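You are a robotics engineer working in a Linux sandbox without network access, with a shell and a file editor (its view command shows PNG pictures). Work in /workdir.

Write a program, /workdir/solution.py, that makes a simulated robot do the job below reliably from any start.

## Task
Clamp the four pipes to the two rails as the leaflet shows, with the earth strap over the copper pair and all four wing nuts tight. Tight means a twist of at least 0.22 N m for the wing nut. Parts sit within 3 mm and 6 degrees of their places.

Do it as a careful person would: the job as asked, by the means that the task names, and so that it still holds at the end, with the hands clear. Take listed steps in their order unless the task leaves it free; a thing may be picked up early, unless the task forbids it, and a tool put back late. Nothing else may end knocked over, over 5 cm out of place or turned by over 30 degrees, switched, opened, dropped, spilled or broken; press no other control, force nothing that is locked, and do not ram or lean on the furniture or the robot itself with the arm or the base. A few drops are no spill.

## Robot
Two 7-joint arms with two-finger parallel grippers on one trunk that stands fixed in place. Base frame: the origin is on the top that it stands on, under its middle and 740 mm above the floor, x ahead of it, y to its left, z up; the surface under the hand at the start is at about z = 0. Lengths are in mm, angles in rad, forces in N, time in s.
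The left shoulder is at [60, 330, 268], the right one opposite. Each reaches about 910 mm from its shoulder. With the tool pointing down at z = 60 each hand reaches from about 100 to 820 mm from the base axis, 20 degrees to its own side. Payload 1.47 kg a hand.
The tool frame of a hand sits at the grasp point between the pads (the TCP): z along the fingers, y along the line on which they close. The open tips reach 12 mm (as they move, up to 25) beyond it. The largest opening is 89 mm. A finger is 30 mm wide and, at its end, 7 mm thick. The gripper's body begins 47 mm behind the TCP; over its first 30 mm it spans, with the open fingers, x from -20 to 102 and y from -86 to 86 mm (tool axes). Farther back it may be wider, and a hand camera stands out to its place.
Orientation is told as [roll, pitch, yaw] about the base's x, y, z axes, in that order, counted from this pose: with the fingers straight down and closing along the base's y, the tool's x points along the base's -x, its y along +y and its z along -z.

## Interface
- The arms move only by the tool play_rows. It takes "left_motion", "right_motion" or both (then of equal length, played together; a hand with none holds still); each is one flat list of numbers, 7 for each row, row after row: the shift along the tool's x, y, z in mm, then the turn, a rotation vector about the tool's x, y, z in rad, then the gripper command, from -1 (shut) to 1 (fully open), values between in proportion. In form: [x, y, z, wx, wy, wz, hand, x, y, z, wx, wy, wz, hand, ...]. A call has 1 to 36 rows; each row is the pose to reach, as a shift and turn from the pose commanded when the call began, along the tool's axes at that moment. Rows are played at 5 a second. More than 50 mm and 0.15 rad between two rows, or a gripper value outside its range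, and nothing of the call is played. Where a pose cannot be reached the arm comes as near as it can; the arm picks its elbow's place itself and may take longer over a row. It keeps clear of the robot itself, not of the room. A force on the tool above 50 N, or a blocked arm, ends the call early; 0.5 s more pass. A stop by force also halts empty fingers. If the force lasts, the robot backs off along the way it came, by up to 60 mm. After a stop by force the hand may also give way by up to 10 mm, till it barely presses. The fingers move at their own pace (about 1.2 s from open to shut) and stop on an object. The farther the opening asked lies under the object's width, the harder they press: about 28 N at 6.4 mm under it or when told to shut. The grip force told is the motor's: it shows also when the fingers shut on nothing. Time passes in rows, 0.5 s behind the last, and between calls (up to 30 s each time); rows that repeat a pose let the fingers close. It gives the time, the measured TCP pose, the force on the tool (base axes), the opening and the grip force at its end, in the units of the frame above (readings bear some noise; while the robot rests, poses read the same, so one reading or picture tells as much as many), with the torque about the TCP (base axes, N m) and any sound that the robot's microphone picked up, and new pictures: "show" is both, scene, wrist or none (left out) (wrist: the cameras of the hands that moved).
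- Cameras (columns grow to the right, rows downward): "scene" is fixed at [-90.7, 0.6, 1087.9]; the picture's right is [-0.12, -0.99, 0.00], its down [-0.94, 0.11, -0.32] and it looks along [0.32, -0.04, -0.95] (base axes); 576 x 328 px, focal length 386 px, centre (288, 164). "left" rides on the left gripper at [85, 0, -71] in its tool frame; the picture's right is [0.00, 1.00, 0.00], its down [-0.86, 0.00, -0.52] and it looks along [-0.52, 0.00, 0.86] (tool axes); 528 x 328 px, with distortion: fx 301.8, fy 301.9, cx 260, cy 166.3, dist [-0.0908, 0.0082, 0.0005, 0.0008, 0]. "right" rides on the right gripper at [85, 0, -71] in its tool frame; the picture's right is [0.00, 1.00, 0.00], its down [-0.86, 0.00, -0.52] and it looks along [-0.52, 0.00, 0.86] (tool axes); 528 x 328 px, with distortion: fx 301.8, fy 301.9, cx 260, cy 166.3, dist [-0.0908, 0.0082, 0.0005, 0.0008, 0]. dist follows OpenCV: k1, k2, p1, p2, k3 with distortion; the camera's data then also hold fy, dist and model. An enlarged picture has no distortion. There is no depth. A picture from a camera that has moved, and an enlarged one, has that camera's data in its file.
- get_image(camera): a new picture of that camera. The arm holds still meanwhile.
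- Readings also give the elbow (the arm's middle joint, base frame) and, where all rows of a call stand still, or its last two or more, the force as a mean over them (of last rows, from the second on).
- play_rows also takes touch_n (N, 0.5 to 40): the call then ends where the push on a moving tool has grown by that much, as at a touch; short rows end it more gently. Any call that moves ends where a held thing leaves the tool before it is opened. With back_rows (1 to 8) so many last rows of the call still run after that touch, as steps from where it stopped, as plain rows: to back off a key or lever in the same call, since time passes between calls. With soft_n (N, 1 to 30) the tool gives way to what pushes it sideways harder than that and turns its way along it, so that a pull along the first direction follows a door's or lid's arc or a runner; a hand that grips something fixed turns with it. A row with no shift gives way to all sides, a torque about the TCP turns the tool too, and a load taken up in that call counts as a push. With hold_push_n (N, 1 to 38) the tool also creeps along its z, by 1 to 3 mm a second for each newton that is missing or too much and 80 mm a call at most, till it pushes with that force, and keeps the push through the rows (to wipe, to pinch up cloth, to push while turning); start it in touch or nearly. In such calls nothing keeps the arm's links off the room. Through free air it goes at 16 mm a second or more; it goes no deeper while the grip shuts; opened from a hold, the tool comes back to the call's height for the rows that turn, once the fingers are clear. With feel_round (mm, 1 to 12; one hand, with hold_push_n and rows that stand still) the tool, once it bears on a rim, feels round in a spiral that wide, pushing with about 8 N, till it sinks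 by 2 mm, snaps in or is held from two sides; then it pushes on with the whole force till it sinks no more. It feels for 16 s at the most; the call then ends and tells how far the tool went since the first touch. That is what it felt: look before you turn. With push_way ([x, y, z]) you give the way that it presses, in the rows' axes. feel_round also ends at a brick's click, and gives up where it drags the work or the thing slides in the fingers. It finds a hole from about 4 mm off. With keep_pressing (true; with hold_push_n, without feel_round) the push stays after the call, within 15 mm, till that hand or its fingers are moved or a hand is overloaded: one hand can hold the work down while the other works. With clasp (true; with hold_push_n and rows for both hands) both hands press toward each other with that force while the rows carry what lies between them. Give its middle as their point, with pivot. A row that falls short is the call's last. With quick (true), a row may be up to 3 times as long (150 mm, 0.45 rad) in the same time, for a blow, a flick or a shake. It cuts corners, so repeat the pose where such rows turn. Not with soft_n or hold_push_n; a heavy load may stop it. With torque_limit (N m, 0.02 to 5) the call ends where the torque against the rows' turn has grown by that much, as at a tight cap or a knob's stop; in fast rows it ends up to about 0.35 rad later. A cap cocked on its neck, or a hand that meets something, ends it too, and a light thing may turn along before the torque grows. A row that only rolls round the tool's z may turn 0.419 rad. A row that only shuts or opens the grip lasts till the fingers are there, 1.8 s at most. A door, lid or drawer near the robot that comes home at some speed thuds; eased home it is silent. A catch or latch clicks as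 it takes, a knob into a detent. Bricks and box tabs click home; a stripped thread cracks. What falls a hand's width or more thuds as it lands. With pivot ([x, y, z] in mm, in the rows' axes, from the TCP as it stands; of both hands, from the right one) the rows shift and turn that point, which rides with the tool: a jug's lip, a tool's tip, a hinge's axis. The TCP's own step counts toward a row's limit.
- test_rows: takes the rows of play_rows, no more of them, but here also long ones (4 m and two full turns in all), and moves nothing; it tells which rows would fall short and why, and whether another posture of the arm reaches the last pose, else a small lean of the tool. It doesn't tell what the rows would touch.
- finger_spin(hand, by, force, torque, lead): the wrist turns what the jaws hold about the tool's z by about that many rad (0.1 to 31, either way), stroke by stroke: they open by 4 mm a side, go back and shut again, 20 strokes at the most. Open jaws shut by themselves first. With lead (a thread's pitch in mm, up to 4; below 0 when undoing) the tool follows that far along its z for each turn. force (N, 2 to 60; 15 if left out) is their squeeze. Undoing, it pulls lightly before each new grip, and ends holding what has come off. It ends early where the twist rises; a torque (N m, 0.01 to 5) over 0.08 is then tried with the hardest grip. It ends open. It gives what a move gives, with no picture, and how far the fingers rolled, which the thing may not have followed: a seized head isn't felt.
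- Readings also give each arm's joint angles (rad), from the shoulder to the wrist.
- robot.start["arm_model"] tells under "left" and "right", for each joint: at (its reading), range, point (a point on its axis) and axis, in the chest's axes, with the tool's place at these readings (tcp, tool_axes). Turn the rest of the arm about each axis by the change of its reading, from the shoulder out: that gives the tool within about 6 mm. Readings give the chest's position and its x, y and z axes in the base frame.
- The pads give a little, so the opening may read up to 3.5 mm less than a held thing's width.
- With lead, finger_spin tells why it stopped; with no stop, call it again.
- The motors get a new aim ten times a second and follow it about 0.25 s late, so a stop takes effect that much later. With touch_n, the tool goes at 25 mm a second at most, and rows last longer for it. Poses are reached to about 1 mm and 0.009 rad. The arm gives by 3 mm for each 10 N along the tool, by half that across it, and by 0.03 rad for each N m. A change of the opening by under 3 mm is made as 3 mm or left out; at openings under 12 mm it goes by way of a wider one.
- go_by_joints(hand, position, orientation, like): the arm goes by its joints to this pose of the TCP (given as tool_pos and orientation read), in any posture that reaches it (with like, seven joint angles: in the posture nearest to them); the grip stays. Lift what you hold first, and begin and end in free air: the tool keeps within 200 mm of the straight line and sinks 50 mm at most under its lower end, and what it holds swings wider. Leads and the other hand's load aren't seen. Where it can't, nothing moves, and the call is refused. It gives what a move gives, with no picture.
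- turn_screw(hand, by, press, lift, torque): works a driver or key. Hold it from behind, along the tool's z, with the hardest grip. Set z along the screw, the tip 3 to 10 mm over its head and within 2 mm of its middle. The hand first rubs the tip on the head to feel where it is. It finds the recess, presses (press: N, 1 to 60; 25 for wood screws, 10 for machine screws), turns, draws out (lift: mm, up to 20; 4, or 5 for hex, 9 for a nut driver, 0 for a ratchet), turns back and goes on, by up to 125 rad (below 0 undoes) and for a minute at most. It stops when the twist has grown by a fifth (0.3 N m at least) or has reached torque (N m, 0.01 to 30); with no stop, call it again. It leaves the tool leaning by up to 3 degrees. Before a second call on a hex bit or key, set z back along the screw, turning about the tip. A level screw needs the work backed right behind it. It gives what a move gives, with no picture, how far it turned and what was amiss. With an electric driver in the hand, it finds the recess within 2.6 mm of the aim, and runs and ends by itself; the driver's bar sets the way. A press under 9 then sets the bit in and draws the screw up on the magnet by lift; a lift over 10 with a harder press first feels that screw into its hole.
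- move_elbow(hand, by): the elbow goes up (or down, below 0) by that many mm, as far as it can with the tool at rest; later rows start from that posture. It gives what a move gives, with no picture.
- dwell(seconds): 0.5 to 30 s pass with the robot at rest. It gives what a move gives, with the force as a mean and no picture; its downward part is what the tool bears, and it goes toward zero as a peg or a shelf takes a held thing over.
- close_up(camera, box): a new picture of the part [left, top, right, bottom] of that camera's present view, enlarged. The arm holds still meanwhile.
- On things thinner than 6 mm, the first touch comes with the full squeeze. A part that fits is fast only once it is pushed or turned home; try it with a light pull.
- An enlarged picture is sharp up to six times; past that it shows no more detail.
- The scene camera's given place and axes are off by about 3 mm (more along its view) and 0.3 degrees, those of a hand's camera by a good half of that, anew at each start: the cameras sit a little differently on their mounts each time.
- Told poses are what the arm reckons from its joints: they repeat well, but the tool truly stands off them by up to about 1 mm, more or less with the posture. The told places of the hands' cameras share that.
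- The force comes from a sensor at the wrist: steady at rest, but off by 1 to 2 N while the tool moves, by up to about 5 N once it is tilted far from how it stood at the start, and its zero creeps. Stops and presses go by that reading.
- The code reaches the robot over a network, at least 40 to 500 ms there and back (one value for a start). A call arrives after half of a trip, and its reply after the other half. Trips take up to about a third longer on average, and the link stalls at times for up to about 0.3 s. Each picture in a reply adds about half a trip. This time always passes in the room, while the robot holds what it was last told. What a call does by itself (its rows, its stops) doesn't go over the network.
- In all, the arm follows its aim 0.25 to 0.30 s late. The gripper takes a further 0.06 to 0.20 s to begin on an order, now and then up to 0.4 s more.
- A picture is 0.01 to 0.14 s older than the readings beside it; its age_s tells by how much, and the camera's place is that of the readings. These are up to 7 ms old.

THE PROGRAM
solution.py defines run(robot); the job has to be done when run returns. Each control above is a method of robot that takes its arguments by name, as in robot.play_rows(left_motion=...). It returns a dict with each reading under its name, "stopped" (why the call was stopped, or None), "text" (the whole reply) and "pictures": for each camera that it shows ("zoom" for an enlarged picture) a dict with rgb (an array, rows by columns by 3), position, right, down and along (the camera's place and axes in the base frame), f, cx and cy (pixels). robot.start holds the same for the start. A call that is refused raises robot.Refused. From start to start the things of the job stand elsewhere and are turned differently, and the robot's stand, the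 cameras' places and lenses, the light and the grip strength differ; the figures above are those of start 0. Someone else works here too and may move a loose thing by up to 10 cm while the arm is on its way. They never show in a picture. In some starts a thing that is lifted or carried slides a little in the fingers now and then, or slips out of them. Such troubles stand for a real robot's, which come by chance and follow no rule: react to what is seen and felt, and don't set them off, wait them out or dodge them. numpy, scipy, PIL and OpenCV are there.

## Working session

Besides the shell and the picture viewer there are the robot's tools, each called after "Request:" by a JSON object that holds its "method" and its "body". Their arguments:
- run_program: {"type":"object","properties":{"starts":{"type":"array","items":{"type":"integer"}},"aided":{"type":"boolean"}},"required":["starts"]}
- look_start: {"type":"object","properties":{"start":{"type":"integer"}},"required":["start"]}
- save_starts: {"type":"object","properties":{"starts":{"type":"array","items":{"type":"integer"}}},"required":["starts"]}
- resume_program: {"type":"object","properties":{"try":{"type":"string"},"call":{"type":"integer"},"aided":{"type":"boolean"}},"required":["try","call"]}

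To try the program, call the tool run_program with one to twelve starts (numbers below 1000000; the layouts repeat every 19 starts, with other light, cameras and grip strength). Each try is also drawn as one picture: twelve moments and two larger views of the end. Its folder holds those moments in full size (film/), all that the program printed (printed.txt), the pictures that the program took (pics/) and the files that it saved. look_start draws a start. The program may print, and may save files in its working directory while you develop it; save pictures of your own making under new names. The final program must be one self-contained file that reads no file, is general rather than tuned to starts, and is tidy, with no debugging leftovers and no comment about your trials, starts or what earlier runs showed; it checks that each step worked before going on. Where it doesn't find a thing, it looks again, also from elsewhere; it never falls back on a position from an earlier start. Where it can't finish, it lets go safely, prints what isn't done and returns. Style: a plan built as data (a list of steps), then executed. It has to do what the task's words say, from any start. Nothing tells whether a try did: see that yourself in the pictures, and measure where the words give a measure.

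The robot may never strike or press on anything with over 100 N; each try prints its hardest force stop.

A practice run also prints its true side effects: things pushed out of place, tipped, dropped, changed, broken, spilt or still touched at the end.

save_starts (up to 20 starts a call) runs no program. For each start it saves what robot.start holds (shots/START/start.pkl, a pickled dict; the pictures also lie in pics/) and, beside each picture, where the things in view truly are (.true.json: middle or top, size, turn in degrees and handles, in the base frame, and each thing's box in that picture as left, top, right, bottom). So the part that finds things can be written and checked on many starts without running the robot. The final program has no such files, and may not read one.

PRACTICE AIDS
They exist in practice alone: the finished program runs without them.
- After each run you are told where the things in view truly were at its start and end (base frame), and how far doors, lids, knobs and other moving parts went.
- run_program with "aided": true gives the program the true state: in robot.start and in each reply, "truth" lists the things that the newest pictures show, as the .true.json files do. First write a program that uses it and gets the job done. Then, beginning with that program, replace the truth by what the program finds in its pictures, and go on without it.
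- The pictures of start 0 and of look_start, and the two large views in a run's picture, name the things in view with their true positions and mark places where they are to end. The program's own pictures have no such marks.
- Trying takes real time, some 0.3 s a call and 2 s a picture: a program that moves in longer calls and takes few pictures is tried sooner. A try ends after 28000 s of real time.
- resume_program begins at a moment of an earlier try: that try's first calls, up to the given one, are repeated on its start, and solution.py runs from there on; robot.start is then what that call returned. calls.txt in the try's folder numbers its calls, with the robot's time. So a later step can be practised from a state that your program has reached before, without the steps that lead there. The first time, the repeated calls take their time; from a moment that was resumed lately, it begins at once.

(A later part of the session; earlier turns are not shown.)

```bash
cd /workdir; cat src/d_shapes.py src/e_vision.py
```

```text
# ---------------------------------------------------------------------------------------------
# Shapes of the things
# ---------------------------------------------------------------------------------------------

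MAT, BLUE, DARK, METAL, COPPER, YELLOW, RED, OTHER = range(8)


@dataclass
class Solid:
    faces: list
    paint: int
    outlined: bool = True


def loft(rings, paint, outlined=True):
    """The closed body through equally long rings of corners."""
    rings = np.array(rings, float)
    faces = [rings[0][::-1], rings[-1]]
    for low, high in zip(rings, rings[1:]):
        faces += [np.array([low[i - 1], low[i], high[i], high[i - 1]]) for i in range(len(low))]
    if sum(face[0] @ area_vector(face) for face in faces) < 0:
        faces = [face[::-1] for face in faces]
    return Solid(faces, paint, outlined)


def area_vector(face):
    return np.cross(face, np.roll(face, -1, 0)).sum(0) / 2


def prism(outline, width, paint):
    """An outline in x and z, drawn out along y."""
    return loft([[(x, y, z) for x, z in outline] for y in (-width / 2, width / 2)], paint)


def rectangle(xs, ys, z):
    return np.array([(xs[0], ys[0], z), (xs[1], ys[0], z), (xs[1], ys[1], z), (xs[0], ys[1], z)], float)


def block(xs, ys, zs, paint, outlined=True):
    return loft([rectangle(xs, ys, z) for z in zs], paint, outlined)


def circle(radius, x, y, z):
    angles = np.arange(24) * np.pi / 12
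    return np.c_[x + radius * np.cos(angles), y + radius * np.sin(angles), np.full(24, z)]


def lathe(profile, paint, place=np.eye(4)):
    return loft([moved(place, circle(radius, 0, 0, z)) for radius, z in profile], paint)


def mark(outline):
    """A flat outline on a face, such as the rim of a hole."""
    return Solid([outline], OTHER)


def span(half, middle=0.0):
    return middle - half, middle + half


class Shape:
    """Faces of a body, and points along every edge that can show in a picture."""

    def __init__(self, solids, spacing):
        bodies = [solid for solid in solids if len(solid.faces) > 1]
        faces = [face for solid in bodies for face in solid.faces]
        self.paints = np.array([solid.paint for solid in bodies for _ in solid.faces])
        self.corners = np.concatenate(faces)
        self.cuts = np.cumsum([0] + [len(face) for face in faces])
        self.normals = unit(np.array([area_vector(face) for face in faces]))
        self.middles = np.array([face.mean(0) for face in faces])
        self.low, self.high = self.corners.min(0), self.corners.max(0)
        self.middle, self.radius = (self.low + self.high) / 2, np.linalg.norm(self.high - self.low) / 2
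        samples = [sample for solid in solids if solid.outlined for sample in self.edge_samples(solid, spacing)]
        self.points, self.tangents, self.sides, self.sharp, self.weights = map(np.array, zip(*samples))

    @staticmethod
    def edge_samples(solid, spacing):
        owners = {}
        for face in solid.faces:
            for start, end in zip(face, np.roll(face, -1, 0)):
                owners[(*start, *end)] = unit(area_vector(face))
        for key, first in owners.items():
            start, end, twin = np.array(key[:3]), np.array(key[3:]), key[3:] + key[:3]
            second = owners.get(twin, first)
            sharp = twin not in owners or first @ second < 0.8
            if (twin in owners and twin < key) or not (sharp or np.cross(first, second) @ (end - start) > 0):
                continue
            length = np.linalg.norm(end - start)
            count = int(np.ceil(length / spacing))
            for i in range(count):
                yield start + (end - start) * (i + 0.5) / count, unit(end - start), (first, second), sharp, length / count

    def facing(self, eyes):
        """Which edge points show from eyes (in the shape's axes), if nothing lies in between."""
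        front = np.einsum('nsk,...nk->...ns', self.sides, eyes[..., None, :] - self.points) > 0
        return (front[..., 0] ^ front[..., 1]) | (self.sharp & front[..., 0])

    def draw(self, picture, place):
        """The number of the face at each pixel, or -1."""
        eye = moved(inverse(place), picture.eye)
        corners = moved(place, self.corners)
        pixels = np.round(np.clip(picture.pixels(corners), -4e4, 4e4) * 8).astype(np.int32)
        ahead = np.minimum.reduceat(picture.local(corners)[:, 2], self.cuts[:-1]) > 5
        front = np.flatnonzero(ahead & (((eye - self.middles) * self.normals).sum(1) > 0))
        canvas = np.full(picture.size[::-1], -1, np.int32)
        for i in front[np.argsort(-np.linalg.norm(self.middles[front] - eye, axis=1))]:
            cv2.fillPoly(canvas, [pixels[self.cuts[i]:self.cuts[i + 1]]], int(i), shift=3)
        return canvas

    def hides(self, drawing, place, points, pixels):
        """Which of the points lie behind the shape."""
        faces = drawing[pixels[:, 1], pixels[:, 0]]
        return (faces >= 0) & (((moved(inverse(place), points) - self.middles[faces]) * self.normals[faces]).sum(1) < -0.4)


def grooved(length, offset, radius, back, land, axis):
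    """Outline of a clamp half: a flat back, and two grooves whose axes lie beyond the lands."""
    reach = np.arccos(abs(axis - land) / radius)
    arcs = [(side * offset - radius * np.sin(a), axis + np.sign(back - axis) * radius * np.cos(a))
            for side in (1, -1) for a in np.linspace(-reach, reach, 9)]
    return [(-length / 2, back), (length / 2, back), (length / 2, land), *arcs, (-length / 2, land)]


KEY_DEPTH = 4


def saddle_shape(length, height, offset, radius, paint):
    keys = [loft([rectangle(span(10.5 - inset, side * length / 4), span(10.5 - inset), z)
                  for inset, z in ((1.7, 0), (0, KEY_DEPTH))], paint) for side in (1, -1)]
    return Shape([prism(grooved(length, offset, radius, KEY_DEPTH, height, height + 1.2), 30, paint), *keys,
                  mark(circle(4.8, 0, 0, height)), mark(circle(4.8, 0, 0, KEY_DEPTH)[::-1])], 2.5)


def top_shape(length, height, offset, radius, paint):
    return Shape([prism(grooved(length, offset, radius, height - 2.8, 0, -0.5), 30, paint),
                  block(span(length / 2 - 2), span(14.8), (height - 2.8, height), METAL),
                  mark(circle(4.8, 0, 0, height)), mark(circle(4.8, 0, 0, 0)[::-1])], 2.5)


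def nut_shape():
    wing = [(7.8, 3.3), (13.8, 5.6), (18.8, 12.5), (19.2, 18.1), (16.1, 21.1), (11.2, 19), (6.3, 10.5)]
    return Shape([lathe([(8.5, 0), (6.9, 10.4)], METAL), *(prism([(s * x, z) for x, z in wing], 4, METAL) for s in (1, -1)),
                  mark(circle(4.35, 0, 0, 10.4)), mark(circle(4.35, 0, 0, 0)[::-1])], 1.2)


def strap_shape():
    legs = [prism([(s * 76, 0), (s * 76, 2), (s * 30, 2), (s * 22, 14), (s * 21, 13), (s * 29, 0)], 20.5, COPPER)
            for s in (1, -1)]
    sleeve = loft([rectangle(span(22.5 - inset), span(11 - inset), z) for inset, z in
                   ((3, 8), (0.9, 8.9), (0, 11), (0, 17), (0.9, 19.1), (3, 20))], YELLOW)
    return Shape([*legs, sleeve, mark(circle(5.15, 65, 0, 2)), mark(circle(5.15, -65, 0, 2))], 2.5)


def pipe_shape(radius, paint, cap):
    along = turn('y', 90)
    return Shape([lathe([(radius, -87), (radius, 87)], paint, along),
                  *(lathe([(radius + 0.7, s * 87), (radius + 0.7, s * 100)], cap, along) for s in (1, -1))], 4)


RAILS, RAIL_TOP = (-65, 65), 24
LEAFLET_LEAN, STRAP_THICKNESS = 140, 2
SMALL_STUD, LARGE_STUD = (62.2, 80.3), (-56, 88.7)
STUD_TIPS = [(x, y, tip) for y, tip in (SMALL_STUD, LARGE_STUD) for x in RAILS]


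def stud_solids(tips):
    return [lathe([(4, RAIL_TOP - 2), (4, z)], METAL, shift(x, y)) for x, y, z in tips]


def plate_shape():
    solids = [block(span(95), span(150), (0, 3), OTHER)]
    for x in RAILS:
        for lip in (x - 15.85, x + 15.85):
            solids += [block(span(4.65, lip), span(130), (3, RAIL_TOP), METAL, outlined=False),
                       mark(rectangle(span(4.65, lip), span(130), RAIL_TOP))]
        solids.append(block(span(11.2, x), span(130), (3, 5), METAL, outlined=False))
    return Shape([*solids, *stud_solids(STUD_TIPS), *(mark(circle(4, 0, y, 4)) for y in span(140))], 4)


def rack_shape():
    return Shape([block(span(75), span(118.5), (0, 6), COPPER)], 4)


def leaflet_shape():
    """A folded card; its origin is the middle of the front edge, and x points into it."""
    front = np.array([(0, 210, 0), (0, -210, 0), (LEAFLET_LEAN, -210, 265), (LEAFLET_LEAN, 210, 265)])
    steps = [block((LEAFLET_LEAN * z / 265, 195), span(210), (z, z + 10), OTHER, False) for z in range(0, 265, 10)]
    return Shape([mark(front), block((0, 1), span(1), (-2, -1), OTHER, False)], 8), Shape([*steps, mark(front)], 100)


@dataclass(eq=False)
class Kind:
    """A kind of loose part: how it looks, how it can lie, and across what it can be gripped."""
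    name: str
    shape: Shape
    patch: tuple
    rests: tuple
    anchor: tuple = None
    ground: float = 0.0

    def resting(self, index):
        """The pose in which it lies on z = 0 with its middle over the origin."""
        tilted = turn(*self.rests[index]) @ shift(*-self.shape.middle)
        return shift(z=-moved(tilted, self.shape.corners)[:, 2].min()) @ tilted


BLOCK_RESTS = ('x', 0), ('x', 90), ('x', 180), ('y', 90)
NUT_RESTS = ('x', 100), ('x', 113), ('x', 0), ('zx', (10, 100)), ('zx', (-10, 100))
SMALL_SADDLE = Kind('small saddle', saddle_shape(76, 22, 21, 11.3, BLUE), (BLUE, 500, 4500), BLOCK_RESTS)
LARGE_SADDLE = Kind('large saddle', saddle_shape(96, 27, 26, 16.3, DARK), (DARK, 600, 6500), BLOCK_RESTS)
SMALL_TOP = Kind('small top', top_shape(76, 21, 21, 11.3, BLUE), (METAL, 1200, 3600), BLOCK_RESTS)
LARGE_TOP = Kind('large top', top_shape(96, 26, 26, 16.3, DARK), (METAL, 1600, 4600), BLOCK_RESTS)
HOT_PIPE = Kind('hot pipe', pipe_shape(11, COPPER, RED), (RED, 120, 1200), (('x', 0),), (93, 0, 5), 5.3)
COLD_PIPE = Kind('cold pipe', pipe_shape(11, COPPER, BLUE), (BLUE, 120, 1200), (('x', 0),), (93, 0, 5), 5.3)
WASTE_PIPE = Kind('waste pipe', pipe_shape(16, OTHER, METAL), (METAL, 3500, 9500), (('x', 0),), None, 5.3)
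PIPES = HOT_PIPE, COLD_PIPE, WASTE_PIPE
STRAP = Kind('earth strap', strap_shape(), (YELLOW, 150, 1800), (('x', 0), ('x', 90), ('x', 180)))
NUT = Kind('wing nut', nut_shape(), (METAL, 40, 900), NUT_RESTS)
PLATE, RACK, STUDS = plate_shape(), rack_shape(), Shape(stud_solids(STUD_TIPS), 2)
COLUMN = Shape([lathe([(63, 0), (63, 10)], METAL), lathe([(50, 10), (50, 330)], METAL)], 100)
MAST = Shape([lathe([(47, 0), (47, 105)], METAL), lathe([(35, 105), (35, 700)], DARK, turn('y', -12))], 100)
LEAFLET_FRONT, LEAFLET = leaflet_shape()


# ---------------------------------------------------------------------------------------------
# Fitting shapes to the edges in pictures
# ---------------------------------------------------------------------------------------------


def sample(image, pixels):
    flat = pixels.reshape(-1, pixels.shape[-2], 2).astype(np.float32)
    values = cv2.remap(image, flat, None, cv2.INTER_LINEAR, borderMode=cv2.BORDER_CONSTANT)
    return values.reshape(pixels.shape[:-1] + image.shape[2:])


def edge_tensor(picture):
    """Products of the slopes across and down, summed over brightness and two colour differences."""
    if not hasattr(picture, 'tensor'):
        red, green, blue = np.moveaxis(np.sqrt(picture.rgb.astype(np.float32) + 8) * 20, 2, 0)
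        layers = np.dstack([cv2.GaussianBlur((red + green + blue) / 3, (0, 0), 0.8),
                            cv2.GaussianBlur(np.dstack([1.6 * (red - green), 1.2 * (blue - green)]), (0, 0), 1.2)])
        across, down = (cv2.Scharr(layers, cv2.CV_32F, *order) / 32 for order in ((1, 0), (0, 1)))
        picture.tensor = np.dstack([(across ** 2).sum(2), (across * down).sum(2), (down ** 2).sum(2)])
        picture.grain = max(0.6, float(np.sqrt(np.quantile(picture.tensor[..., 0] + picture.tensor[..., 2], 0.3))))
    return picture.tensor


def edge_strength(tensor, normals):
    """The slope along the normals, less what speaks for an edge that runs another way."""
    x, y = normals[..., 0], normals[..., 1]
    along = tensor[..., 0] * x * x + 2 * tensor[..., 1] * x * y + tensor[..., 2] * y * y
    return np.sqrt(np.maximum(along, 0)) - 0.7 * np.sqrt(np.maximum(tensor[..., 0] + tensor[..., 2] - along, 0))


def image_normals(picture, points, tangents):
    along = unit(picture.pixels(points + 0.2 * tangents) - picture.pixels(points))
    return np.stack([-along[..., 1], along[..., 0]], -1)


def fingers(picture):
    return fingers_shape(round(picture.opening, 1)), picture.tool


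@lru_cache(8)
def fingers_shape(opening):
    tip = tip_length(opening)
    return Shape([loft([rectangle(span(16), (side * (opening / 2 - 0.3), side * (opening / 2 + thick)), z)
                        for thick, z in ((8, tip + 0.7), (16, tip - 45), (45, tip - 46), (45, -60))], DARK)
                  for side in (1, -1)], 100)


def outline(picture, shape, place, others=()):
    """The shape's edge points that show in the picture: places, tangents and weights."""
    keep = shape.facing(moved(inverse(place), picture.eye))
    points, tangents = moved(place, shape.points[keep]), shape.tangents[keep] @ place[:3, :3].T
    pixels = np.clip(np.round(picture.pixels(points)), 0, picture.size - 1).astype(int)
    shown = picture.contains(pixels, 3) & ~shape.hides(shape.draw(picture, place), place, points, pixels)
    for blocker, where in (fingers(picture), *others):
        shown &= ~blocker.hides(picture.cover(blocker, where), where, points, pixels)
    seen_length = np.linalg.norm(np.cross(tangents, unit(points - picture.eye)), axis=1)
    return points[shown], tangents[shown], (shape.weights[keep] * seen_length)[shown]


@dataclass
class Matches:
    """For each outline point: the gap (mm) to the best edge near it, that gap's direction, and its weight."""
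    points: np.ndarray
    gaps: np.ndarray
    ways: np.ndarray
    votes: np.ndarray
    borne: float
    length: float

    def slopes(self, frame):
        """How the gaps close as the points shift along and turn about the frame's axes."""
        return np.c_[self.ways @ frame[:3, :3], np.cross(self.points - frame[:3, 3], self.ways) @ frame[:3, :3]]


def match_edges(picture, shape, place, reach, others=()):
    points, tangents, weights = outline(picture, shape, place, others)
    if len(points) < 6:
        return Matches(np.zeros((0, 3)), np.zeros(0), np.zeros((0, 3)), np.zeros(0), 0.0, 0.0)
    normals, pixels, local = image_normals(picture, points, tangents), picture.pixels(points), picture.local(points)
    scale = picture.focal / local[:, 2]
    radius = max(2.0, reach * float(np.median(scale)))
    steps = np.arange(-np.ceil(radius) - 1, np.ceil(radius) + 2)
    tensor = sample(edge_tensor(picture), pixels[:, None] + steps[:, None] * normals[:, None])
    strength = edge_strength(tensor, normals[:, None])
    before, at, after = strength[:, :-2], strength[:, 1:-1], strength[:, 2:]
    trust = np.where((at >= before) & (at > after), np.maximum(at - picture.grain, 0), 0)
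    trust = trust / (trust + 2.5 * picture.grain)
    best = np.arange(len(points)), np.argmax(trust * np.exp(-0.7 * (steps[1:-1] / radius) ** 2), 1)
    bend = 2 * at[best] - before[best] - after[best] + 1e-6
    gaps = steps[1:-1][best[1]] + np.clip(0.5 * (after[best] - before[best]) / bend, -0.5, 0.5)
    ways = np.c_[normals, -(normals * local[:, :2]).sum(1) / local[:, 2]] @ picture.camera[:3, :3].T
    votes = weights * trust[best] / (1 + (2.5 * gaps / radius) ** 2) * (scale / radius) ** 2
    borne = weights * np.minimum(1, 2 * trust[best]) * (np.abs(gaps) < 0.75 * radius)
    return Matches(points, gaps / scale, ways, votes, borne.sum(), weights.sum())


def stiffness(slack):
    return 1 / np.r_[slack[:3], np.radians(slack[3:])] ** 2


def improve(state, springs, slopes, matches):
    """One least-squares step for a state that springs pull toward zero."""
    slopes = np.concatenate(slopes)
    gaps, votes = np.concatenate([m.gaps for m in matches]), np.concatenate([m.votes for m in matches])
    return state + np.linalg.solve(slopes.T @ (slopes * votes[:, None]) + np.diag(springs),
                                   slopes.T @ (gaps * votes) - springs * state)


def support(matches):
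    return sum(m.borne for m in matches) / (sum(m.length for m in matches) + 1e-9)


def fit(pictures, shape, place, slack, reach=4.0, axes=np.eye(3), others=()):
    """Move the shape onto the pictures' edges; slack tells how far it may shift and turn in these axes.

    Gives the pose and the share of its outline that edges bear out.
    """
    frame, state, start = pose(moved(place, shape.middle), axes), np.zeros(6), place
    for window in np.geomspace(reach, 0.4, 7):
        matches = [match_edges(picture, shape, place, window, others) for picture in pictures]
        here = pose(moved(place, shape.middle), axes)
        state = improve(state, stiffness(slack), [m.slopes(here) for m in matches], matches)
        place = frame @ nudge(state) @ inverse(frame) @ start
    return place, support(matches)


def calibrate(pictures, shape, place):
    """How a camera sits on its mount, and the shape's pose, from pictures taken from several sides."""
    state, start = np.zeros(12), place
    springs = np.r_[stiffness((20, 20, 0.1, 0.02, 0.02, 5)), stiffness((0.3, 0.3, 0.3, 0.04, 0.04, 0.04))]
    for window in np.geomspace(4, 0.5, 10):
        for picture in pictures:
            picture.camera = picture.told @ nudge(state[6:])
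        matches = [match_edges(picture, shape, place, window) for picture in pictures]
        slopes = [np.c_[m.slopes(place), -m.slopes(picture.camera)] for m, picture in zip(matches, pictures)]
        state = improve(state, springs, slopes, matches)
        place = start @ nudge(state[:6])
    return nudge(state[6:]), place, support(matches)


def find_stud_end(picture, tip):
    """The middle of the flat end of a stud near this point, and the share of its rim that shows."""
    offsets = np.array([(x, y, 0) for x, y in product(np.arange(-3.5, 3.51, 0.125), repeat=2)])
    tensor, trusts = edge_tensor(picture), []
    for radius, z in ((3.15, 0), (4, -0.9)):
        rim = circle(radius, 0, 0, z)
        normals = image_normals(picture, tip + rim, np.cross(rim, (0, 0, 1)) / radius)
        strength = edge_strength(sample(tensor, picture.pixels(tip + offsets[:, None] + rim)), normals).clip(0)
        trusts.append((strength / (strength + 4 * picture.grain)).mean(1))
    best = np.argmax(trusts[0] + 0.4 * trusts[1])
    return tip + offsets[best], trusts[0][best]
```

```bash
cd /workdir; cat src/f_find.py src/g_room.py
```

```text
# ---------------------------------------------------------------------------------------------
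# Finding things
# ---------------------------------------------------------------------------------------------


def colours(picture):
    """The paint that each pixel shows, and its brightness beside that of the mat around it."""
    if not hasattr(picture, 'paints'):
        red, green, blue = np.moveaxis(np.log(cv2.GaussianBlur(picture.rgb.astype(np.float32), (0, 0), 1) + 6), 2, 0)
        warm, cool = red - green, blue - green
        likely = (0.6 * warm + 0.4 * cool < -0.085) & (np.abs(warm + 0.22) < 0.15) & (np.abs(cool + 0.08) < 0.13)
        if likely.mean() > 0.05:
            warm, cool = warm - np.median(warm[likely]) - 0.21, cool - np.median(cool[likely]) - 0.08
        near = cv2.GaussianBlur(cv2.resize(np.dstack([green * likely, likely]).astype(np.float32), None,
                                           fx=0.125, fy=0.125, interpolation=cv2.INTER_AREA), (0, 0), 4)
        overall = np.median(green[likely] if likely.any() else green)
        picture.brightness = green - cv2.resize((near[..., 0] + 0.01 * overall) / (near[..., 1] + 0.01), picture.size)
        needed = np.interp(picture.brightness, (-0.45, -0.2, 0.2, 0.4, 0.6), (0.1, 0.075, 0.075, 0.11, 0.2))
        picture.paints = np.select(
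            [(cool > 0.22) & (warm < -0.08), (warm > 0.65) & (cool > -0.24), (cool < -0.6) & (warm < 0.15),
             (warm > 0.08) & (cool < -0.2), -0.6 * warm - 0.4 * cool > needed, picture.brightness < -0.15],
            [BLUE, RED, YELLOW, COPPER, MAT, DARK], METAL).astype(np.uint8)
    return picture.paints


def grown(mask, pixels):
    size = 2 * int(round(abs(pixels))) + 1
    change = cv2.dilate if pixels > 0 else cv2.erode
    return change(mask.astype(np.uint8), cv2.getStructuringElement(cv2.MORPH_ELLIPSE, (size, size))) > 0


def edge_distances(picture):
    """For eight directions, the distance from each pixel to the nearest edge that faces that way."""
    if not hasattr(picture, 'distances'):
        xx, xy, yy = np.moveaxis(edge_tensor(picture), 2, 0)
        angle, size = 0.5 * np.arctan2(2 * xy, xx - yy), np.minimum(np.sqrt(xx + yy) / picture.grain, 300) * 100
        edges = cv2.Canny((size * np.cos(angle)).astype(np.int16), (size * np.sin(angle)).astype(np.int16),
                          250, 450, L2gradient=True) > 0
        picture.distances = np.array([
            cv2.distanceTransform((~(edges & (np.abs(np.sin(angle - i * np.pi / 8)) < 0.36))).astype(np.uint8),
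                                  cv2.DIST_L2, 3) for i in range(8)])
    return picture.distances


def search(picture, shape, places, radius, count=2):
    """Slide the poses over the table by up to radius; the few that lie best on the picture's edges."""
    places, maps = np.array(places), edge_distances(picture)
    shown = shape.facing(moved(np.linalg.inv(places), picture.eye[None])[:, 0]) * shape.weights
    total = np.cumsum(shown, 1)
    picks = np.array([np.searchsorted(row, (np.arange(70) + 0.5) / 70 * row[-1]) for row in total])
    points = moved(places, shape.points[picks])
    normals = image_normals(picture, points, shape.tangents[picks] @ places[:, :3, :3].transpose(0, 2, 1))
    sectors = np.round(np.arctan2(normals[..., 1], normals[..., 0]) * 8 / np.pi).astype(int) % 8
    middles = moved(places, shape.middle[None])[:, 0]
    scale = picture.focal / picture.local(middles)[:, 2].mean()
    step = max(1.0, shape.radius / 30, 1 / scale)
    offsets = np.array([(x, y, 0) for x, y in product(np.arange(-radius, radius + 0.01, step), repeat=2)])
    slides = picture.pixels(middles[:, None] + offsets) - picture.pixels(middles)[:, None]
    pixels = np.clip(picture.pixels(points)[:, None] + slides[:, :, None] + 0.5, 0, picture.size - 1).astype(np.int32)
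    scores = np.maximum(0, 1 - maps[sectors[:, None], pixels[..., 1], pixels[..., 0]] / (2.2 * step * scale)).mean(2)
    best = []
    for _ in range(count):
        i, j = np.unravel_index(scores.argmax(), scores.shape)
        best.append(shift(*offsets[j]) @ places[i])
        scores[np.einsum('nij,ij->n', places[:, :3, :3], places[i, :3, :3]) > 2.9] = -1
    return best


def likeness(picture, shape, place, others=()):
    """How well the colours inside and around the shape's outline agree with it, from 0 to 1."""
    paints, faces = colours(picture), shape.draw(picture, place)
    scale = picture.focal / picture.local(moved(place, shape.middle))[2]
    known = np.zeros(faces.shape, bool)
    for other in (fingers(picture), *others):
        known |= picture.cover(*other) >= 0
    inside = grown(faces >= 0, -max(1, 0.7 * scale)) & (picture.cover(*fingers(picture)) < 0)
    around = grown(faces >= 0, 2 + 4 * scale) & ~grown(faces >= 0, 2 + scale) & ~known
    if not inside.any():
        return 0.0
    credit = np.eye(8)
    credit[METAL, [DARK, MAT]], credit[DARK, [METAL, MAT]], credit[BLUE, DARK] = (0.5, 0.3), (0.6, 0.3), 0.3
    credit[OTHER, [DARK, METAL]], credit[YELLOW, MAT] = 1, 1
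    normals, ray = shape.normals @ place[:3, :3].T, unit(moved(place, shape.middle) - picture.eye)
    mirrors_mat = (shape.paints == METAL) & (ray[2] - 2 * (normals @ ray) * normals[:, 2] < -0.1)
    credits = np.where(mirrors_mat[:, None], np.maximum(credit[METAL], 0.9 * np.isin(range(8), (MAT, DARK))),
                       credit[shape.paints])
    spill = np.isin(paints[around], shape.paints).sum() / (around.sum() + 20)
    framed = picture.contains(picture.pixels(moved(place, shape.points)), 2).mean()
    return float(credits[faces[inside], paints[inside]].mean() * (1 - spill) * framed)


SURE, DOUBTFUL = 0.55, 0.3


@dataclass(eq=False)
class Sighting:
    kind: Kind
    place: np.ndarray
    quality: float

    @property
    def middle(self):
        return moved(self.place, self.kind.shape.middle)


def sight(picture, kind, spot, radius, rests, others=()):
    """The best match of a kind whose anchor lies near the spot, which is a point on the ground."""
    anchor = kind.shape.middle if kind.anchor is None else kind.anchor
    found = []
    for index in rests:
        rest = kind.resting(index)
        rest = shift(*-moved(rest, anchor)[:2]) @ rest
        yaws = np.arange(0, 360, np.clip(200 / kind.shape.radius, 2, 8))
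        if kind.anchor is None and abs(rest[2, 2]) > 0.99:
            yaws = yaws[yaws < 180]
        for start in search(picture, kind.shape, [shift(*spot) @ turn('z', yaw) @ rest for yaw in yaws], radius):
            place, borne = fit([picture], kind.shape, start, (5, 5, 0.3, 0.3, 0.3, 5), 2.0, others=others)
            found.append(Sighting(kind, place, borne * likeness(picture, kind.shape, place, others)))
    return max(found, key=lambda sighting: sighting.quality)


def patches(picture, paint, others):
    """Pixel and area (mm2) of each patch of that paint which lies free and isn't one of the other things."""
    paints = colours(picture)
    known, mask = np.zeros(paints.shape, bool), paints == paint
    for shape, place in others:
        covered = picture.cover(shape, place) >= 0
        known |= covered
        if paint in shape.paints or (paint in (DARK, METAL) and shape is not RACK):
            mask &= ~grown(covered, 1)
    mask = grown(grown(mask, -1), 1)
    count, labels, boxes, middles = cv2.connectedComponentsWithStats(mask.astype(np.uint8))
    for i in range(1, count):
        ray = picture.rays(middles[i])
        if ray[2] > -0.3 or boxes[i, 4] < 12:
            continue
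        size = (12 - picture.eye[2]) / ray[2] / picture.focal
        around = grown(labels == i, 12 / size) & ~grown(labels == i, 4 / size)
        if ((paints == MAT) | known)[around].mean() > 0.3:
            yield middles[i], boxes[i, 4] * size ** 2 / -ray[2]


class TopView:
    """What the pictures show of the table, as seen from straight above."""
    CELL, CORNER, CELLS = 4, np.array([-120, -1100]), (225, 550)

    def __init__(self, pictures, known=()):
        self.shares, self.brightness = np.zeros((*self.CELLS, 8), np.float32), np.zeros(self.CELLS, np.float32)
        self.bare = np.zeros(self.CELLS, bool)
        for picture in pictures:
            self.add(picture, known)

    def add(self, picture, known):
        rows, columns = np.indices(self.CELLS)
        points = np.dstack([rows * self.CELL + self.CORNER[0], columns * self.CELL + self.CORNER[1], 0 * rows])
        pixels = np.round(picture.pixels(points)).astype(int)
        seen = picture.contains(pixels) & (picture.local(points)[..., 2] > 0)
        u, v = pixels[seen].T
        weight = unit(picture.eye - points[seen])[:, 2] ** 12
        self.shares[rows[seen], columns[seen], colours(picture)[v, u]] += weight
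        self.brightness[seen] += weight * picture.brightness[v, u]
        covered = sum((picture.cover(*thing) >= 0 for thing in picture.shown(known)), colours(picture) == MAT)
        self.bare[seen] |= covered[v, u]

    def clutter(self, tallest):
        """Heights to reckon with where the mat didn't show: the wider a patch, the taller the thing may be."""
        strange = grown(grown(grown((self.shares.sum(2) > 0) & ~self.bare, -1), 4), -3)
        strange[:(130 - self.CORNER[0]) // self.CELL] = False
        depth = cv2.distanceTransform(strange.astype(np.uint8), cv2.DIST_L2, 3) * self.CELL
        return np.minimum(tallest, 20 + 3 * depth) * strange

    def match(self, pattern, yaws):
        """The pose at which a pattern scores most; its entries are (layer, xs, ys, weight) of rectangles."""
        total = self.shares.sum(2) + 1e-6
        layers = {'mat': self.bare, 'wood': self.shares[..., COPPER] / total, 'bright': self.brightness / total,
                  'grey': (self.shares[..., DARK] + self.shares[..., METAL]) / total}
        best = -np.inf, None
        for yaw in yaws:
            kernels = {name: np.zeros((121, 121), np.float32) for name, *_ in pattern}
            for name, xs, ys, weight in pattern:
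                corners = moved(turn('z', yaw), rectangle(xs, ys, 0))[:, 1::-1] / self.CELL + 60
                patch = cv2.fillPoly(np.zeros((121, 121), np.float32), [np.round(corners).astype(np.int32)], 1)
                kernels[name] += patch * weight / patch.sum()
            score = sum(cv2.filter2D(layers[name].astype(np.float32), -1, kernel, borderType=cv2.BORDER_CONSTANT)
                        for name, kernel in kernels.items())
            cell = np.array(np.unravel_index(score.argmax(), score.shape))
            if score.max() > best[0]:
                best = score.max(), shift(*(cell * self.CELL + self.CORNER)) @ turn('z', yaw)
        return best[1]


def surround(half_x, half_y, weight):
    return [('mat', xs, ys, weight / 4) for xs, ys in (
        ((half_x + 4, half_x + 20), span(half_y)), ((-half_x - 20, -half_x - 4), span(half_y)),
        (span(half_x), (half_y + 4, half_y + 20)), (span(half_x), (-half_y - 20, -half_y - 4)))]


PLATE_PATTERN = [('grey', span(92), span(146), 1), ('mat', span(92), span(146), -1), *surround(95, 150, 1),
                 ('bright', span(35), span(130), -1), *(('bright', span(16, x), span(125), 0.5) for x in RAILS)]
RACK_PATTERN = [('wood', span(73), span(116), 1.5), ('mat', span(73), span(116), -2), *surround(75, 118, 3)]
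LEAFLET_PATTERN = [('mat', (4, 50), span(205), -1), ('bright', (4, 50), span(205), 1), ('grey', (4, 50), span(205), 0.5),
                   ('mat', (-25, -4), span(205), 1), ('mat', (0, 30), (216, 236), 0.4), ('mat', (0, 30), (-236, -216), 0.4)]


def find_fixture(pictures, shape, guess):
    """Refine the rough pose of a big thing that stands on the table."""
    pictures = sorted(pictures, key=lambda picture: -outline(picture, shape, guess)[2].sum())[:4]
    starts = search(pictures[0], shape, [guess @ turn('z', yaw) for yaw in np.arange(-6, 6.1, 1.5)], 20, 1)
    return max((fit(pictures, shape, start, (20, 20, 0.1, 0.01, 0.01, 10), 8) for start in (guess, *starts)),
               key=lambda result: result[1])


def spot_parts(picture, kinds, others, every_rest=False):
    """Sightings of these kinds, at most one for each patch of colour."""
    found = []
    for paint in (YELLOW, RED, METAL, BLUE, DARK, COPPER):
        tried = [kind for kind in kinds if paint == kind.patch[0] or (every_rest and paint in kind.shape.paints)]
        for pixel, area in patches(picture, paint, others) if tried else ():
            if any(picture.cover(s.kind.shape, s.place)[int(pixel[1]), int(pixel[0])] >= 0
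                   for s in found if s.quality > SURE):
                continue
            options = []
            for kind in tried:
                usual = paint == kind.patch[0] and kind.patch[1] < area < kind.patch[2]
                if usual or (every_rest and kind.patch[1] / 3 < area < kind.patch[2] * 1.5):
                    spot = picture.at_height(pixel, 0.7 * kind.shape.high[2] + 4 * (kind is WASTE_PIPE))
                    rests = range(len(kind.rests)) if every_rest else (0,)
                    options.append(sight(picture, kind, (*spot[:2], kind.ground), 14, rests, others))
            found += sorted(options, key=lambda sighting: -sighting.quality)[:1]
    return found


def vanished(picture, part):
    """Whether the picture shows the bare mat where the part was, and round about."""
    if not picture.contains(picture.pixels(part.middle), 10):
        return False
    drawn = part.kind.shape.draw(picture, part.place) >= 0
    around = grown(drawn, 8 * picture.focal / picture.local(part.middle)[2])
    return drawn.any() and (colours(picture)[around] != MAT).sum() < 0.2 * drawn.sum()


def settled(kind, place):
    """The pose in which a part comes to rest on the table when it is let go in this one."""
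    rests = [kind.resting(index) @ turn('z', twin) for index in range(len(kind.rests)) for twin in (0, 180)]
    rest = max(rests, key=lambda rest: rest[2, :3] @ place[2, :3])
    spin = place[:3, :3] @ rest[:3, :3].T
    yaw = np.degrees(np.arctan2(spin[1, 0] - spin[0, 1], spin[0, 0] + spin[1, 1]))
    return shift(*moved(place, kind.shape.middle)[:2]) @ turn('z', yaw) @ rest


# ---------------------------------------------------------------------------------------------
# The room, and the ways of an arm through it
# ---------------------------------------------------------------------------------------------

TALLEST, TABLE_DEPTH, LINK_RADIUS = 280, 735, 52


def lattice(xs, ys, zs, step):
    """Points that fill a box."""
    lines = [np.linspace(low, high, int(np.ceil(abs(high - low) / step)) + 1) for low, high in (xs, ys, zs)]
    return np.stack(np.meshgrid(*lines), -1).reshape(-1, 3)


@lru_cache(32)
def finger_points(opening, shut):
    """Points of the space that the fingers sweep as they shut from one opening to another."""
    tip, face = max(tip_length(opening), tip_length(shut)), opening / 2
    points = np.r_[lattice(span(15.5), (shut / 2, face + 7), (tip, tip), 3.5),
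                   lattice(span(15.5), (face, face + 7), (tip - 30, tip - 10), 10),
                   lattice(span(8), (face + 10.5, face + 14), (tip - 10, tip - 10), 4),
                   lattice(span(14), (face + 8, face + 17), (tip - 42, tip - 42), 5)]
    return np.r_[points, points * (1, -1, 1)]


@lru_cache(32)
def body_points(opening):
    """Points on the gripper's links, its body and its camera."""
    return np.r_[lattice(span(6), span(53 + 0.36 * opening), (-47, -47), 7),
                 lattice((-20, 26), span(52), (-47, -47), 12), lattice(span(36), span(52), (-150, -100), 25),
                 lattice((69, 102), span(15), (-98, -67), 16), lattice((-55, -32), span(25), (-118, -82), 25)]


def self_gaps(chain, joints, opening):
    """How far the hand and the wrist stay from the room that the robot keeps free around its columns."""
    tools, points, _ = chain.forward(joints)
    balls = np.array([(80, 0, -89, 97), *((0, side * opening / 2, tip_length(opening) - 18, 126) for side in (1, -1)),
                      *((0, side * (45 + 0.3 * opening), -60, 91) for side in (1, -1))])
    (x, y, z), (ahead, aside, _) = np.moveaxis(moved(tools, balls[:, :3]), -1, 0), chain.shoulder
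    hand = np.linalg.norm([x - ahead, np.abs(y) - abs(aside), np.minimum(0, z - 110)], axis=0) - balls[:, 3]
    own = np.linalg.norm(moved(tools, [(0, 0, -WRIST_LENGTH)])[:, 0, :2] - (ahead, aside), axis=1) - 155
    other = np.linalg.norm(points[:, 5, :2] - (ahead, -aside), axis=1) - 193
    return np.min([hand.min(1), own, other], 0)


def upper_arm_gaps(chain, joints, points):
    """How far points stay from the upper arm, which juts out sideways at the shoulder."""
    _, pivots, axes = chain.forward(joints)
    along, aside, radii = np.array([(0, 0, 0.3, 0.6, 1), (0, 75, 65, 0, 0), (65, 65, 60, 55, 75)])[..., None]
    balls = chain.shoulder + along * (pivots[:, 3:4] - chain.shoulder) + aside * axes[:, 1:2]
    return (np.linalg.norm(points[:, None] - balls[:, :, None], axis=-1) - radii).min((1, 2))


class Room:
    """What stands on the table: fixtures, loose parts, mounted parts, and clutter of unknown kind."""
    CELL, CORNER, CELLS = TopView.CELL / 2, TopView.CORNER, tuple(2 * n for n in TopView.CELLS)

    def __init__(self, shoulders):
        self.fixtures = [(MAST, shift()), *((COLUMN, shift(x, y)) for x, y, _ in shoulders)]
        self.loose, self.mounted = [], []
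        self.clutter = np.full(TopView.CELLS, TALLEST)
        self.key = self.last_space = None

    def things(self, without=None):
        return self.fixtures + [(p.kind.shape, p.place) for p in self.loose + self.mounted if p is not without]

    def space(self, without=None):
        key = [(shape, place.tobytes()) for shape, place in self.things(without)], self.clutter.sum()
        if key != self.key:
            self.key, self.last_space = key, Space(self.heights(without))
        return self.last_space

    def heights(self, without):
        faces, canvas = [], np.zeros(self.CELLS, np.float32)
        for shape, place in self.things(without):
            corners = moved(place, shape.corners)
            cells = np.round((corners[:, :2] - self.CORNER)[:, ::-1] / self.CELL * 8).astype(np.int32)
            tops = np.maximum.reduceat(corners[:, 2], shape.cuts[:-1])
            faces += [(float(tops[i]), cells[shape.cuts[i]:shape.cuts[i + 1]])
                      for i in np.flatnonzero(shape.normals @ place[2, :3] > 0.01)]
        for top, cells in sorted(faces, key=lambda face: face[0]):
            cv2.fillPoly(canvas, [cells], top, shift=3)
        canvas[int((TABLE_DEPTH - self.CORNER[0]) / self.CELL):] = 1000
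        return np.maximum(canvas, np.kron(self.clutter, np.ones((2, 2))).astype(np.float32))


class Space:
    """Tells how far points and arms stay above the things in the room."""

    def __init__(self, heights):
        self.layers = {0: heights}

    def ground(self, points, margin=0):
        """The greatest height within the margin around each point."""
        cells = int(round(margin / Room.CELL))
        if cells not in self.layers:
            disc = cv2.getStructuringElement(cv2.MORPH_ELLIPSE, (2 * cells + 1,) * 2)
            self.layers[cells] = cv2.dilate(self.layers[0], disc)
        index = np.clip(np.round((points[..., :2] - Room.CORNER) / Room.CELL).astype(int), 0, np.array(Room.CELLS) - 1)
        return self.layers[cells][index[..., 0], index[..., 1]]

    def headroom(self, tools, points, margin):
        points = moved(np.asarray(tools), points)
        return (points[..., 2] - self.ground(points, margin)).min(-1)

    def fits_hand(self, tools, opening, margin, headroom, load=None):
        fits = self.headroom(tools, finger_points(opening, opening), margin) > headroom
        if load is not None:
            fits &= self.headroom(tools, moved(load.place, load.kind.shape.points[::3]), margin) > headroom
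        return fits & (self.headroom(tools, body_points(opening), max(margin, 6)) > max(headroom, 3))

    def fits_links(self, chain, joints):
        """Whether the flange, the two ends of the wrist and the forearm stay clear."""
        tools, points, axes = chain.forward(joints)
        elbow, wrist, across = points[:, 3:4], points[:, 5:6], 20 * axes[:, 5:6]
        centres = np.concatenate([moved(tools, [(0, 0, -190), (0, 0, -WRIST_LENGTH)]), wrist - across, wrist + across,
                                  (elbow + 2 * wrist) / 3], 1)
        return (centres[..., 2] - self.ground(centres, LINK_RADIUS) > (45, 60, 100, 100, 70)).all(1)

    def reach(self, arm, tools, opening, margin, headroom, like=None):
        """Postures for these tool poses, and which of them the arm can take without touching anything."""
        tools = np.asarray(tools).reshape(-1, 4, 4)
        joints, able = np.zeros((len(tools), 7)), self.fits_hand(tools, opening, margin, headroom)
        if able.any():
            joints[able], reached = arm.chain.postures(tools[able], None if like is None else like[able])
            able[able] = (reached & self.fits_links(arm.chain, joints[able])
                          & (self_gaps(arm.chain, joints[able], opening) > -3))
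        return joints, able

    def in_sight(self, eyes, target):
        rays = np.asarray(eyes) - target
        points = target + unit(rays)[:, None] * np.linspace(40, np.linalg.norm(rays, axis=1), 40).T[..., None]
        return (points[..., 2] > self.ground(points, 8)).all(1)


def home(joints):
    """A posture with the hand high up; if the wrist is turned over, one from which it can be turned back."""
    side = turned_over(joints)
    middle = (-0.3, 0, 2.3, 2.85 * side, 0.45) if side else (0.05, 0, 1.7, 0, 1.39)
    return np.array([np.clip(joints[0], -2, 1.1), *middle, joints[6]])


def routes(arm, goal, posture):
    """Lists of postures that lead to the goal: ever higher ones, also ahead of the mast or by the home circle."""
    both = arm.joints, posture
    flips = [home(joints) for joints in both if turned_over(joints) and turned_over(arm.joints) != turned_over(posture)]
    for level in (0, 80, 120, 170, 230, 300, 360):
        ends = [raised(tool, max(0, level - tool[2, 3])) for tool in (arm.aim, goal)]
        (rise, fall), reached = arm.chain.solve(ends, both)
        rises = [rise] * int(reached[0] and ends[0][2, 3] > arm.aim[2, 3] + 15)
        falls = [fall] * int(reached[1] and ends[1][2, 3] > goal[2, 3] + 15)
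        yield [*rises, *flips, *falls, posture]
        if level > 150 and min(end[0, 3] for end in ends) < 100:
            porches = [downward((max(170, end[0, 3]), *end[1:3, 3]), heading(end)) for end in ends]
            (out, back), reached = arm.chain.solve(porches, (rise, fall))
            yield [*rises, *[out] * int(reached[0]), *flips, *[back] * int(reached[1]), *falls, posture]
        if level > 150 or flips:
            yield [*rises, *map(home, both), *falls, posture]


def legs(chain, start, end):
    """The move split until each leg keeps near to its straight line, and postures all along it."""
    between_ends = np.linspace(start, end, int(np.abs(end - start).max() / 0.03) + 3)
    points = chain.forward(between_ends)[0][:, :3, 3]
    sink = min(points[0, 2], points[-1, 2]) - points[:, 2].min()
    if sink > 35 or np.linalg.norm(points - np.linspace(points[0], points[-1], len(points)), axis=1).max() > 160:
        middle = (start + end) / 2
        return legs(chain, start, middle)[0] + legs(chain, middle, end)[0], between_ends
    return [end], between_ends


def follow(arm, stops, goal):
    """Go from posture to posture; tells whether the robot found its way.

    It finds odd postures only from near by, so the way to them, and any way it has refused, is cut into short legs.
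    """
    for count, stop in enumerate(stops, 1):
        origin, start, end = arm.aim, arm.joints, goal if count == len(stops) else arm.chain.forward(stop[None])[0][0]
        short = np.linspace(start, stop, int(np.linalg.norm(stop - start) / 0.7) + 2)[1:]
        if (len(short) == 1 or max(abs(start[4]), abs(stop[4])) < 1) and arm.jump(end, stop):
            continue
        if arm.aim is not origin or len(short) == 1:
            return False
        refusals = 0
        for tool, joints in zip([*arm.chain.forward(short)[0][:-1], end], short):
            origin = arm.aim
            refusals = 0 if arm.jump(tool, joints) else refusals + 1 + (arm.aim is not origin or tool is end)
            if refusals > 1:
                return False
    return True


def travel(arm, space, goal, posture):
    """Take the arm through free air to the goal, by a roomy way if there is one; tells whether it got there."""
    def clearance(joints):
        tools, opening = arm.chain.forward(joints)[0], round(arm.opening)
        from_ends = np.minimum(*(np.linalg.norm(tools[:, :3, 3] - end[:3, 3], axis=1) for end in (arm.aim, goal)))
        grades = sum(space.fits_hand(tools, opening, *room, arm.load).astype(int) for room in ((4, 5), (8, 12), (16, 28)))
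        grades = np.where((from_ends < 50) & (grades > 0), 3, grades) * space.fits_links(arm.chain, joints)
        if arm.load:
            points = moved(tools @ arm.load.place, arm.load.kind.shape.points[::5])
            grades *= np.minimum(upper_arm_gaps(arm.chain, joints, points),
                                 upper_arm_gaps(arm.other.chain, arm.other.joints[None], points)) > 12
        return np.where(from_ends < 12, 3, grades).min()

    def ways():
        narrow = []
        for route in routes(arm, goal, posture):
            pieces = [legs(arm.chain, a, b) for a, b in zip([arm.joints, *route], route)]
            grade = clearance(np.concatenate([piece[1] for piece in pieces]))
            stops = np.array([stop for piece in pieces for stop in piece[0]])
            if grade == 3:
                yield stops
            elif grade:
                narrow.append((grade, stops))
        yield from (stops for _, stops in sorted(narrow, key=lambda way: -way[0]))

    for _ in range(4):
        origin = arm.aim
        for stops in ways():
            if follow(arm, stops, goal):
                return True
            if arm.aim is not origin:
                break
        if arm.aim is origin and not slip_out(arm, space):
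            break
    return False


def slip_out(arm, space):
    """Feel the way up and outward from a cramped pose; tells whether the hand moved."""
    opening, origin, joints = round(arm.opening), arm.aim, arm.joints[None]
    if (space.fits_hand(origin, opening, 16, 28, arm.load) and space.fits_links(arm.chain, joints)[0]
            and self_gaps(arm.chain, joints, opening)[0] > 40):
        return False
    offsets = [(x, y, z) for x, y, z in product((0, 60, -60), (0, 60, -60), (30, 80))]
    paths = np.array([[shift(*np.multiply(offset, i / 8)) @ origin for i in range(1, 9)] for offset in offsets])
    ends, reached = arm.chain.solve(paths[:, -1], joints.repeat(len(paths), 0))
    rooms = sum(weight * space.fits_hand(paths, opening, *room, arm.load).sum(1)
                for weight, room in ((5, (0, 0)), (2, (4, 5)), (1, (16, 28))))
    rooms = rooms + np.minimum(60, self_gaps(arm.chain, ends, opening)) / 5 - 10 * ~reached
    for path in paths[np.argsort(-rooms, kind='stable')[:6]]:
        if arm.can(list(path)):
            arm.play(list(path), touch_n=4)
            break
    return distance(arm.aim, origin) > 10
```

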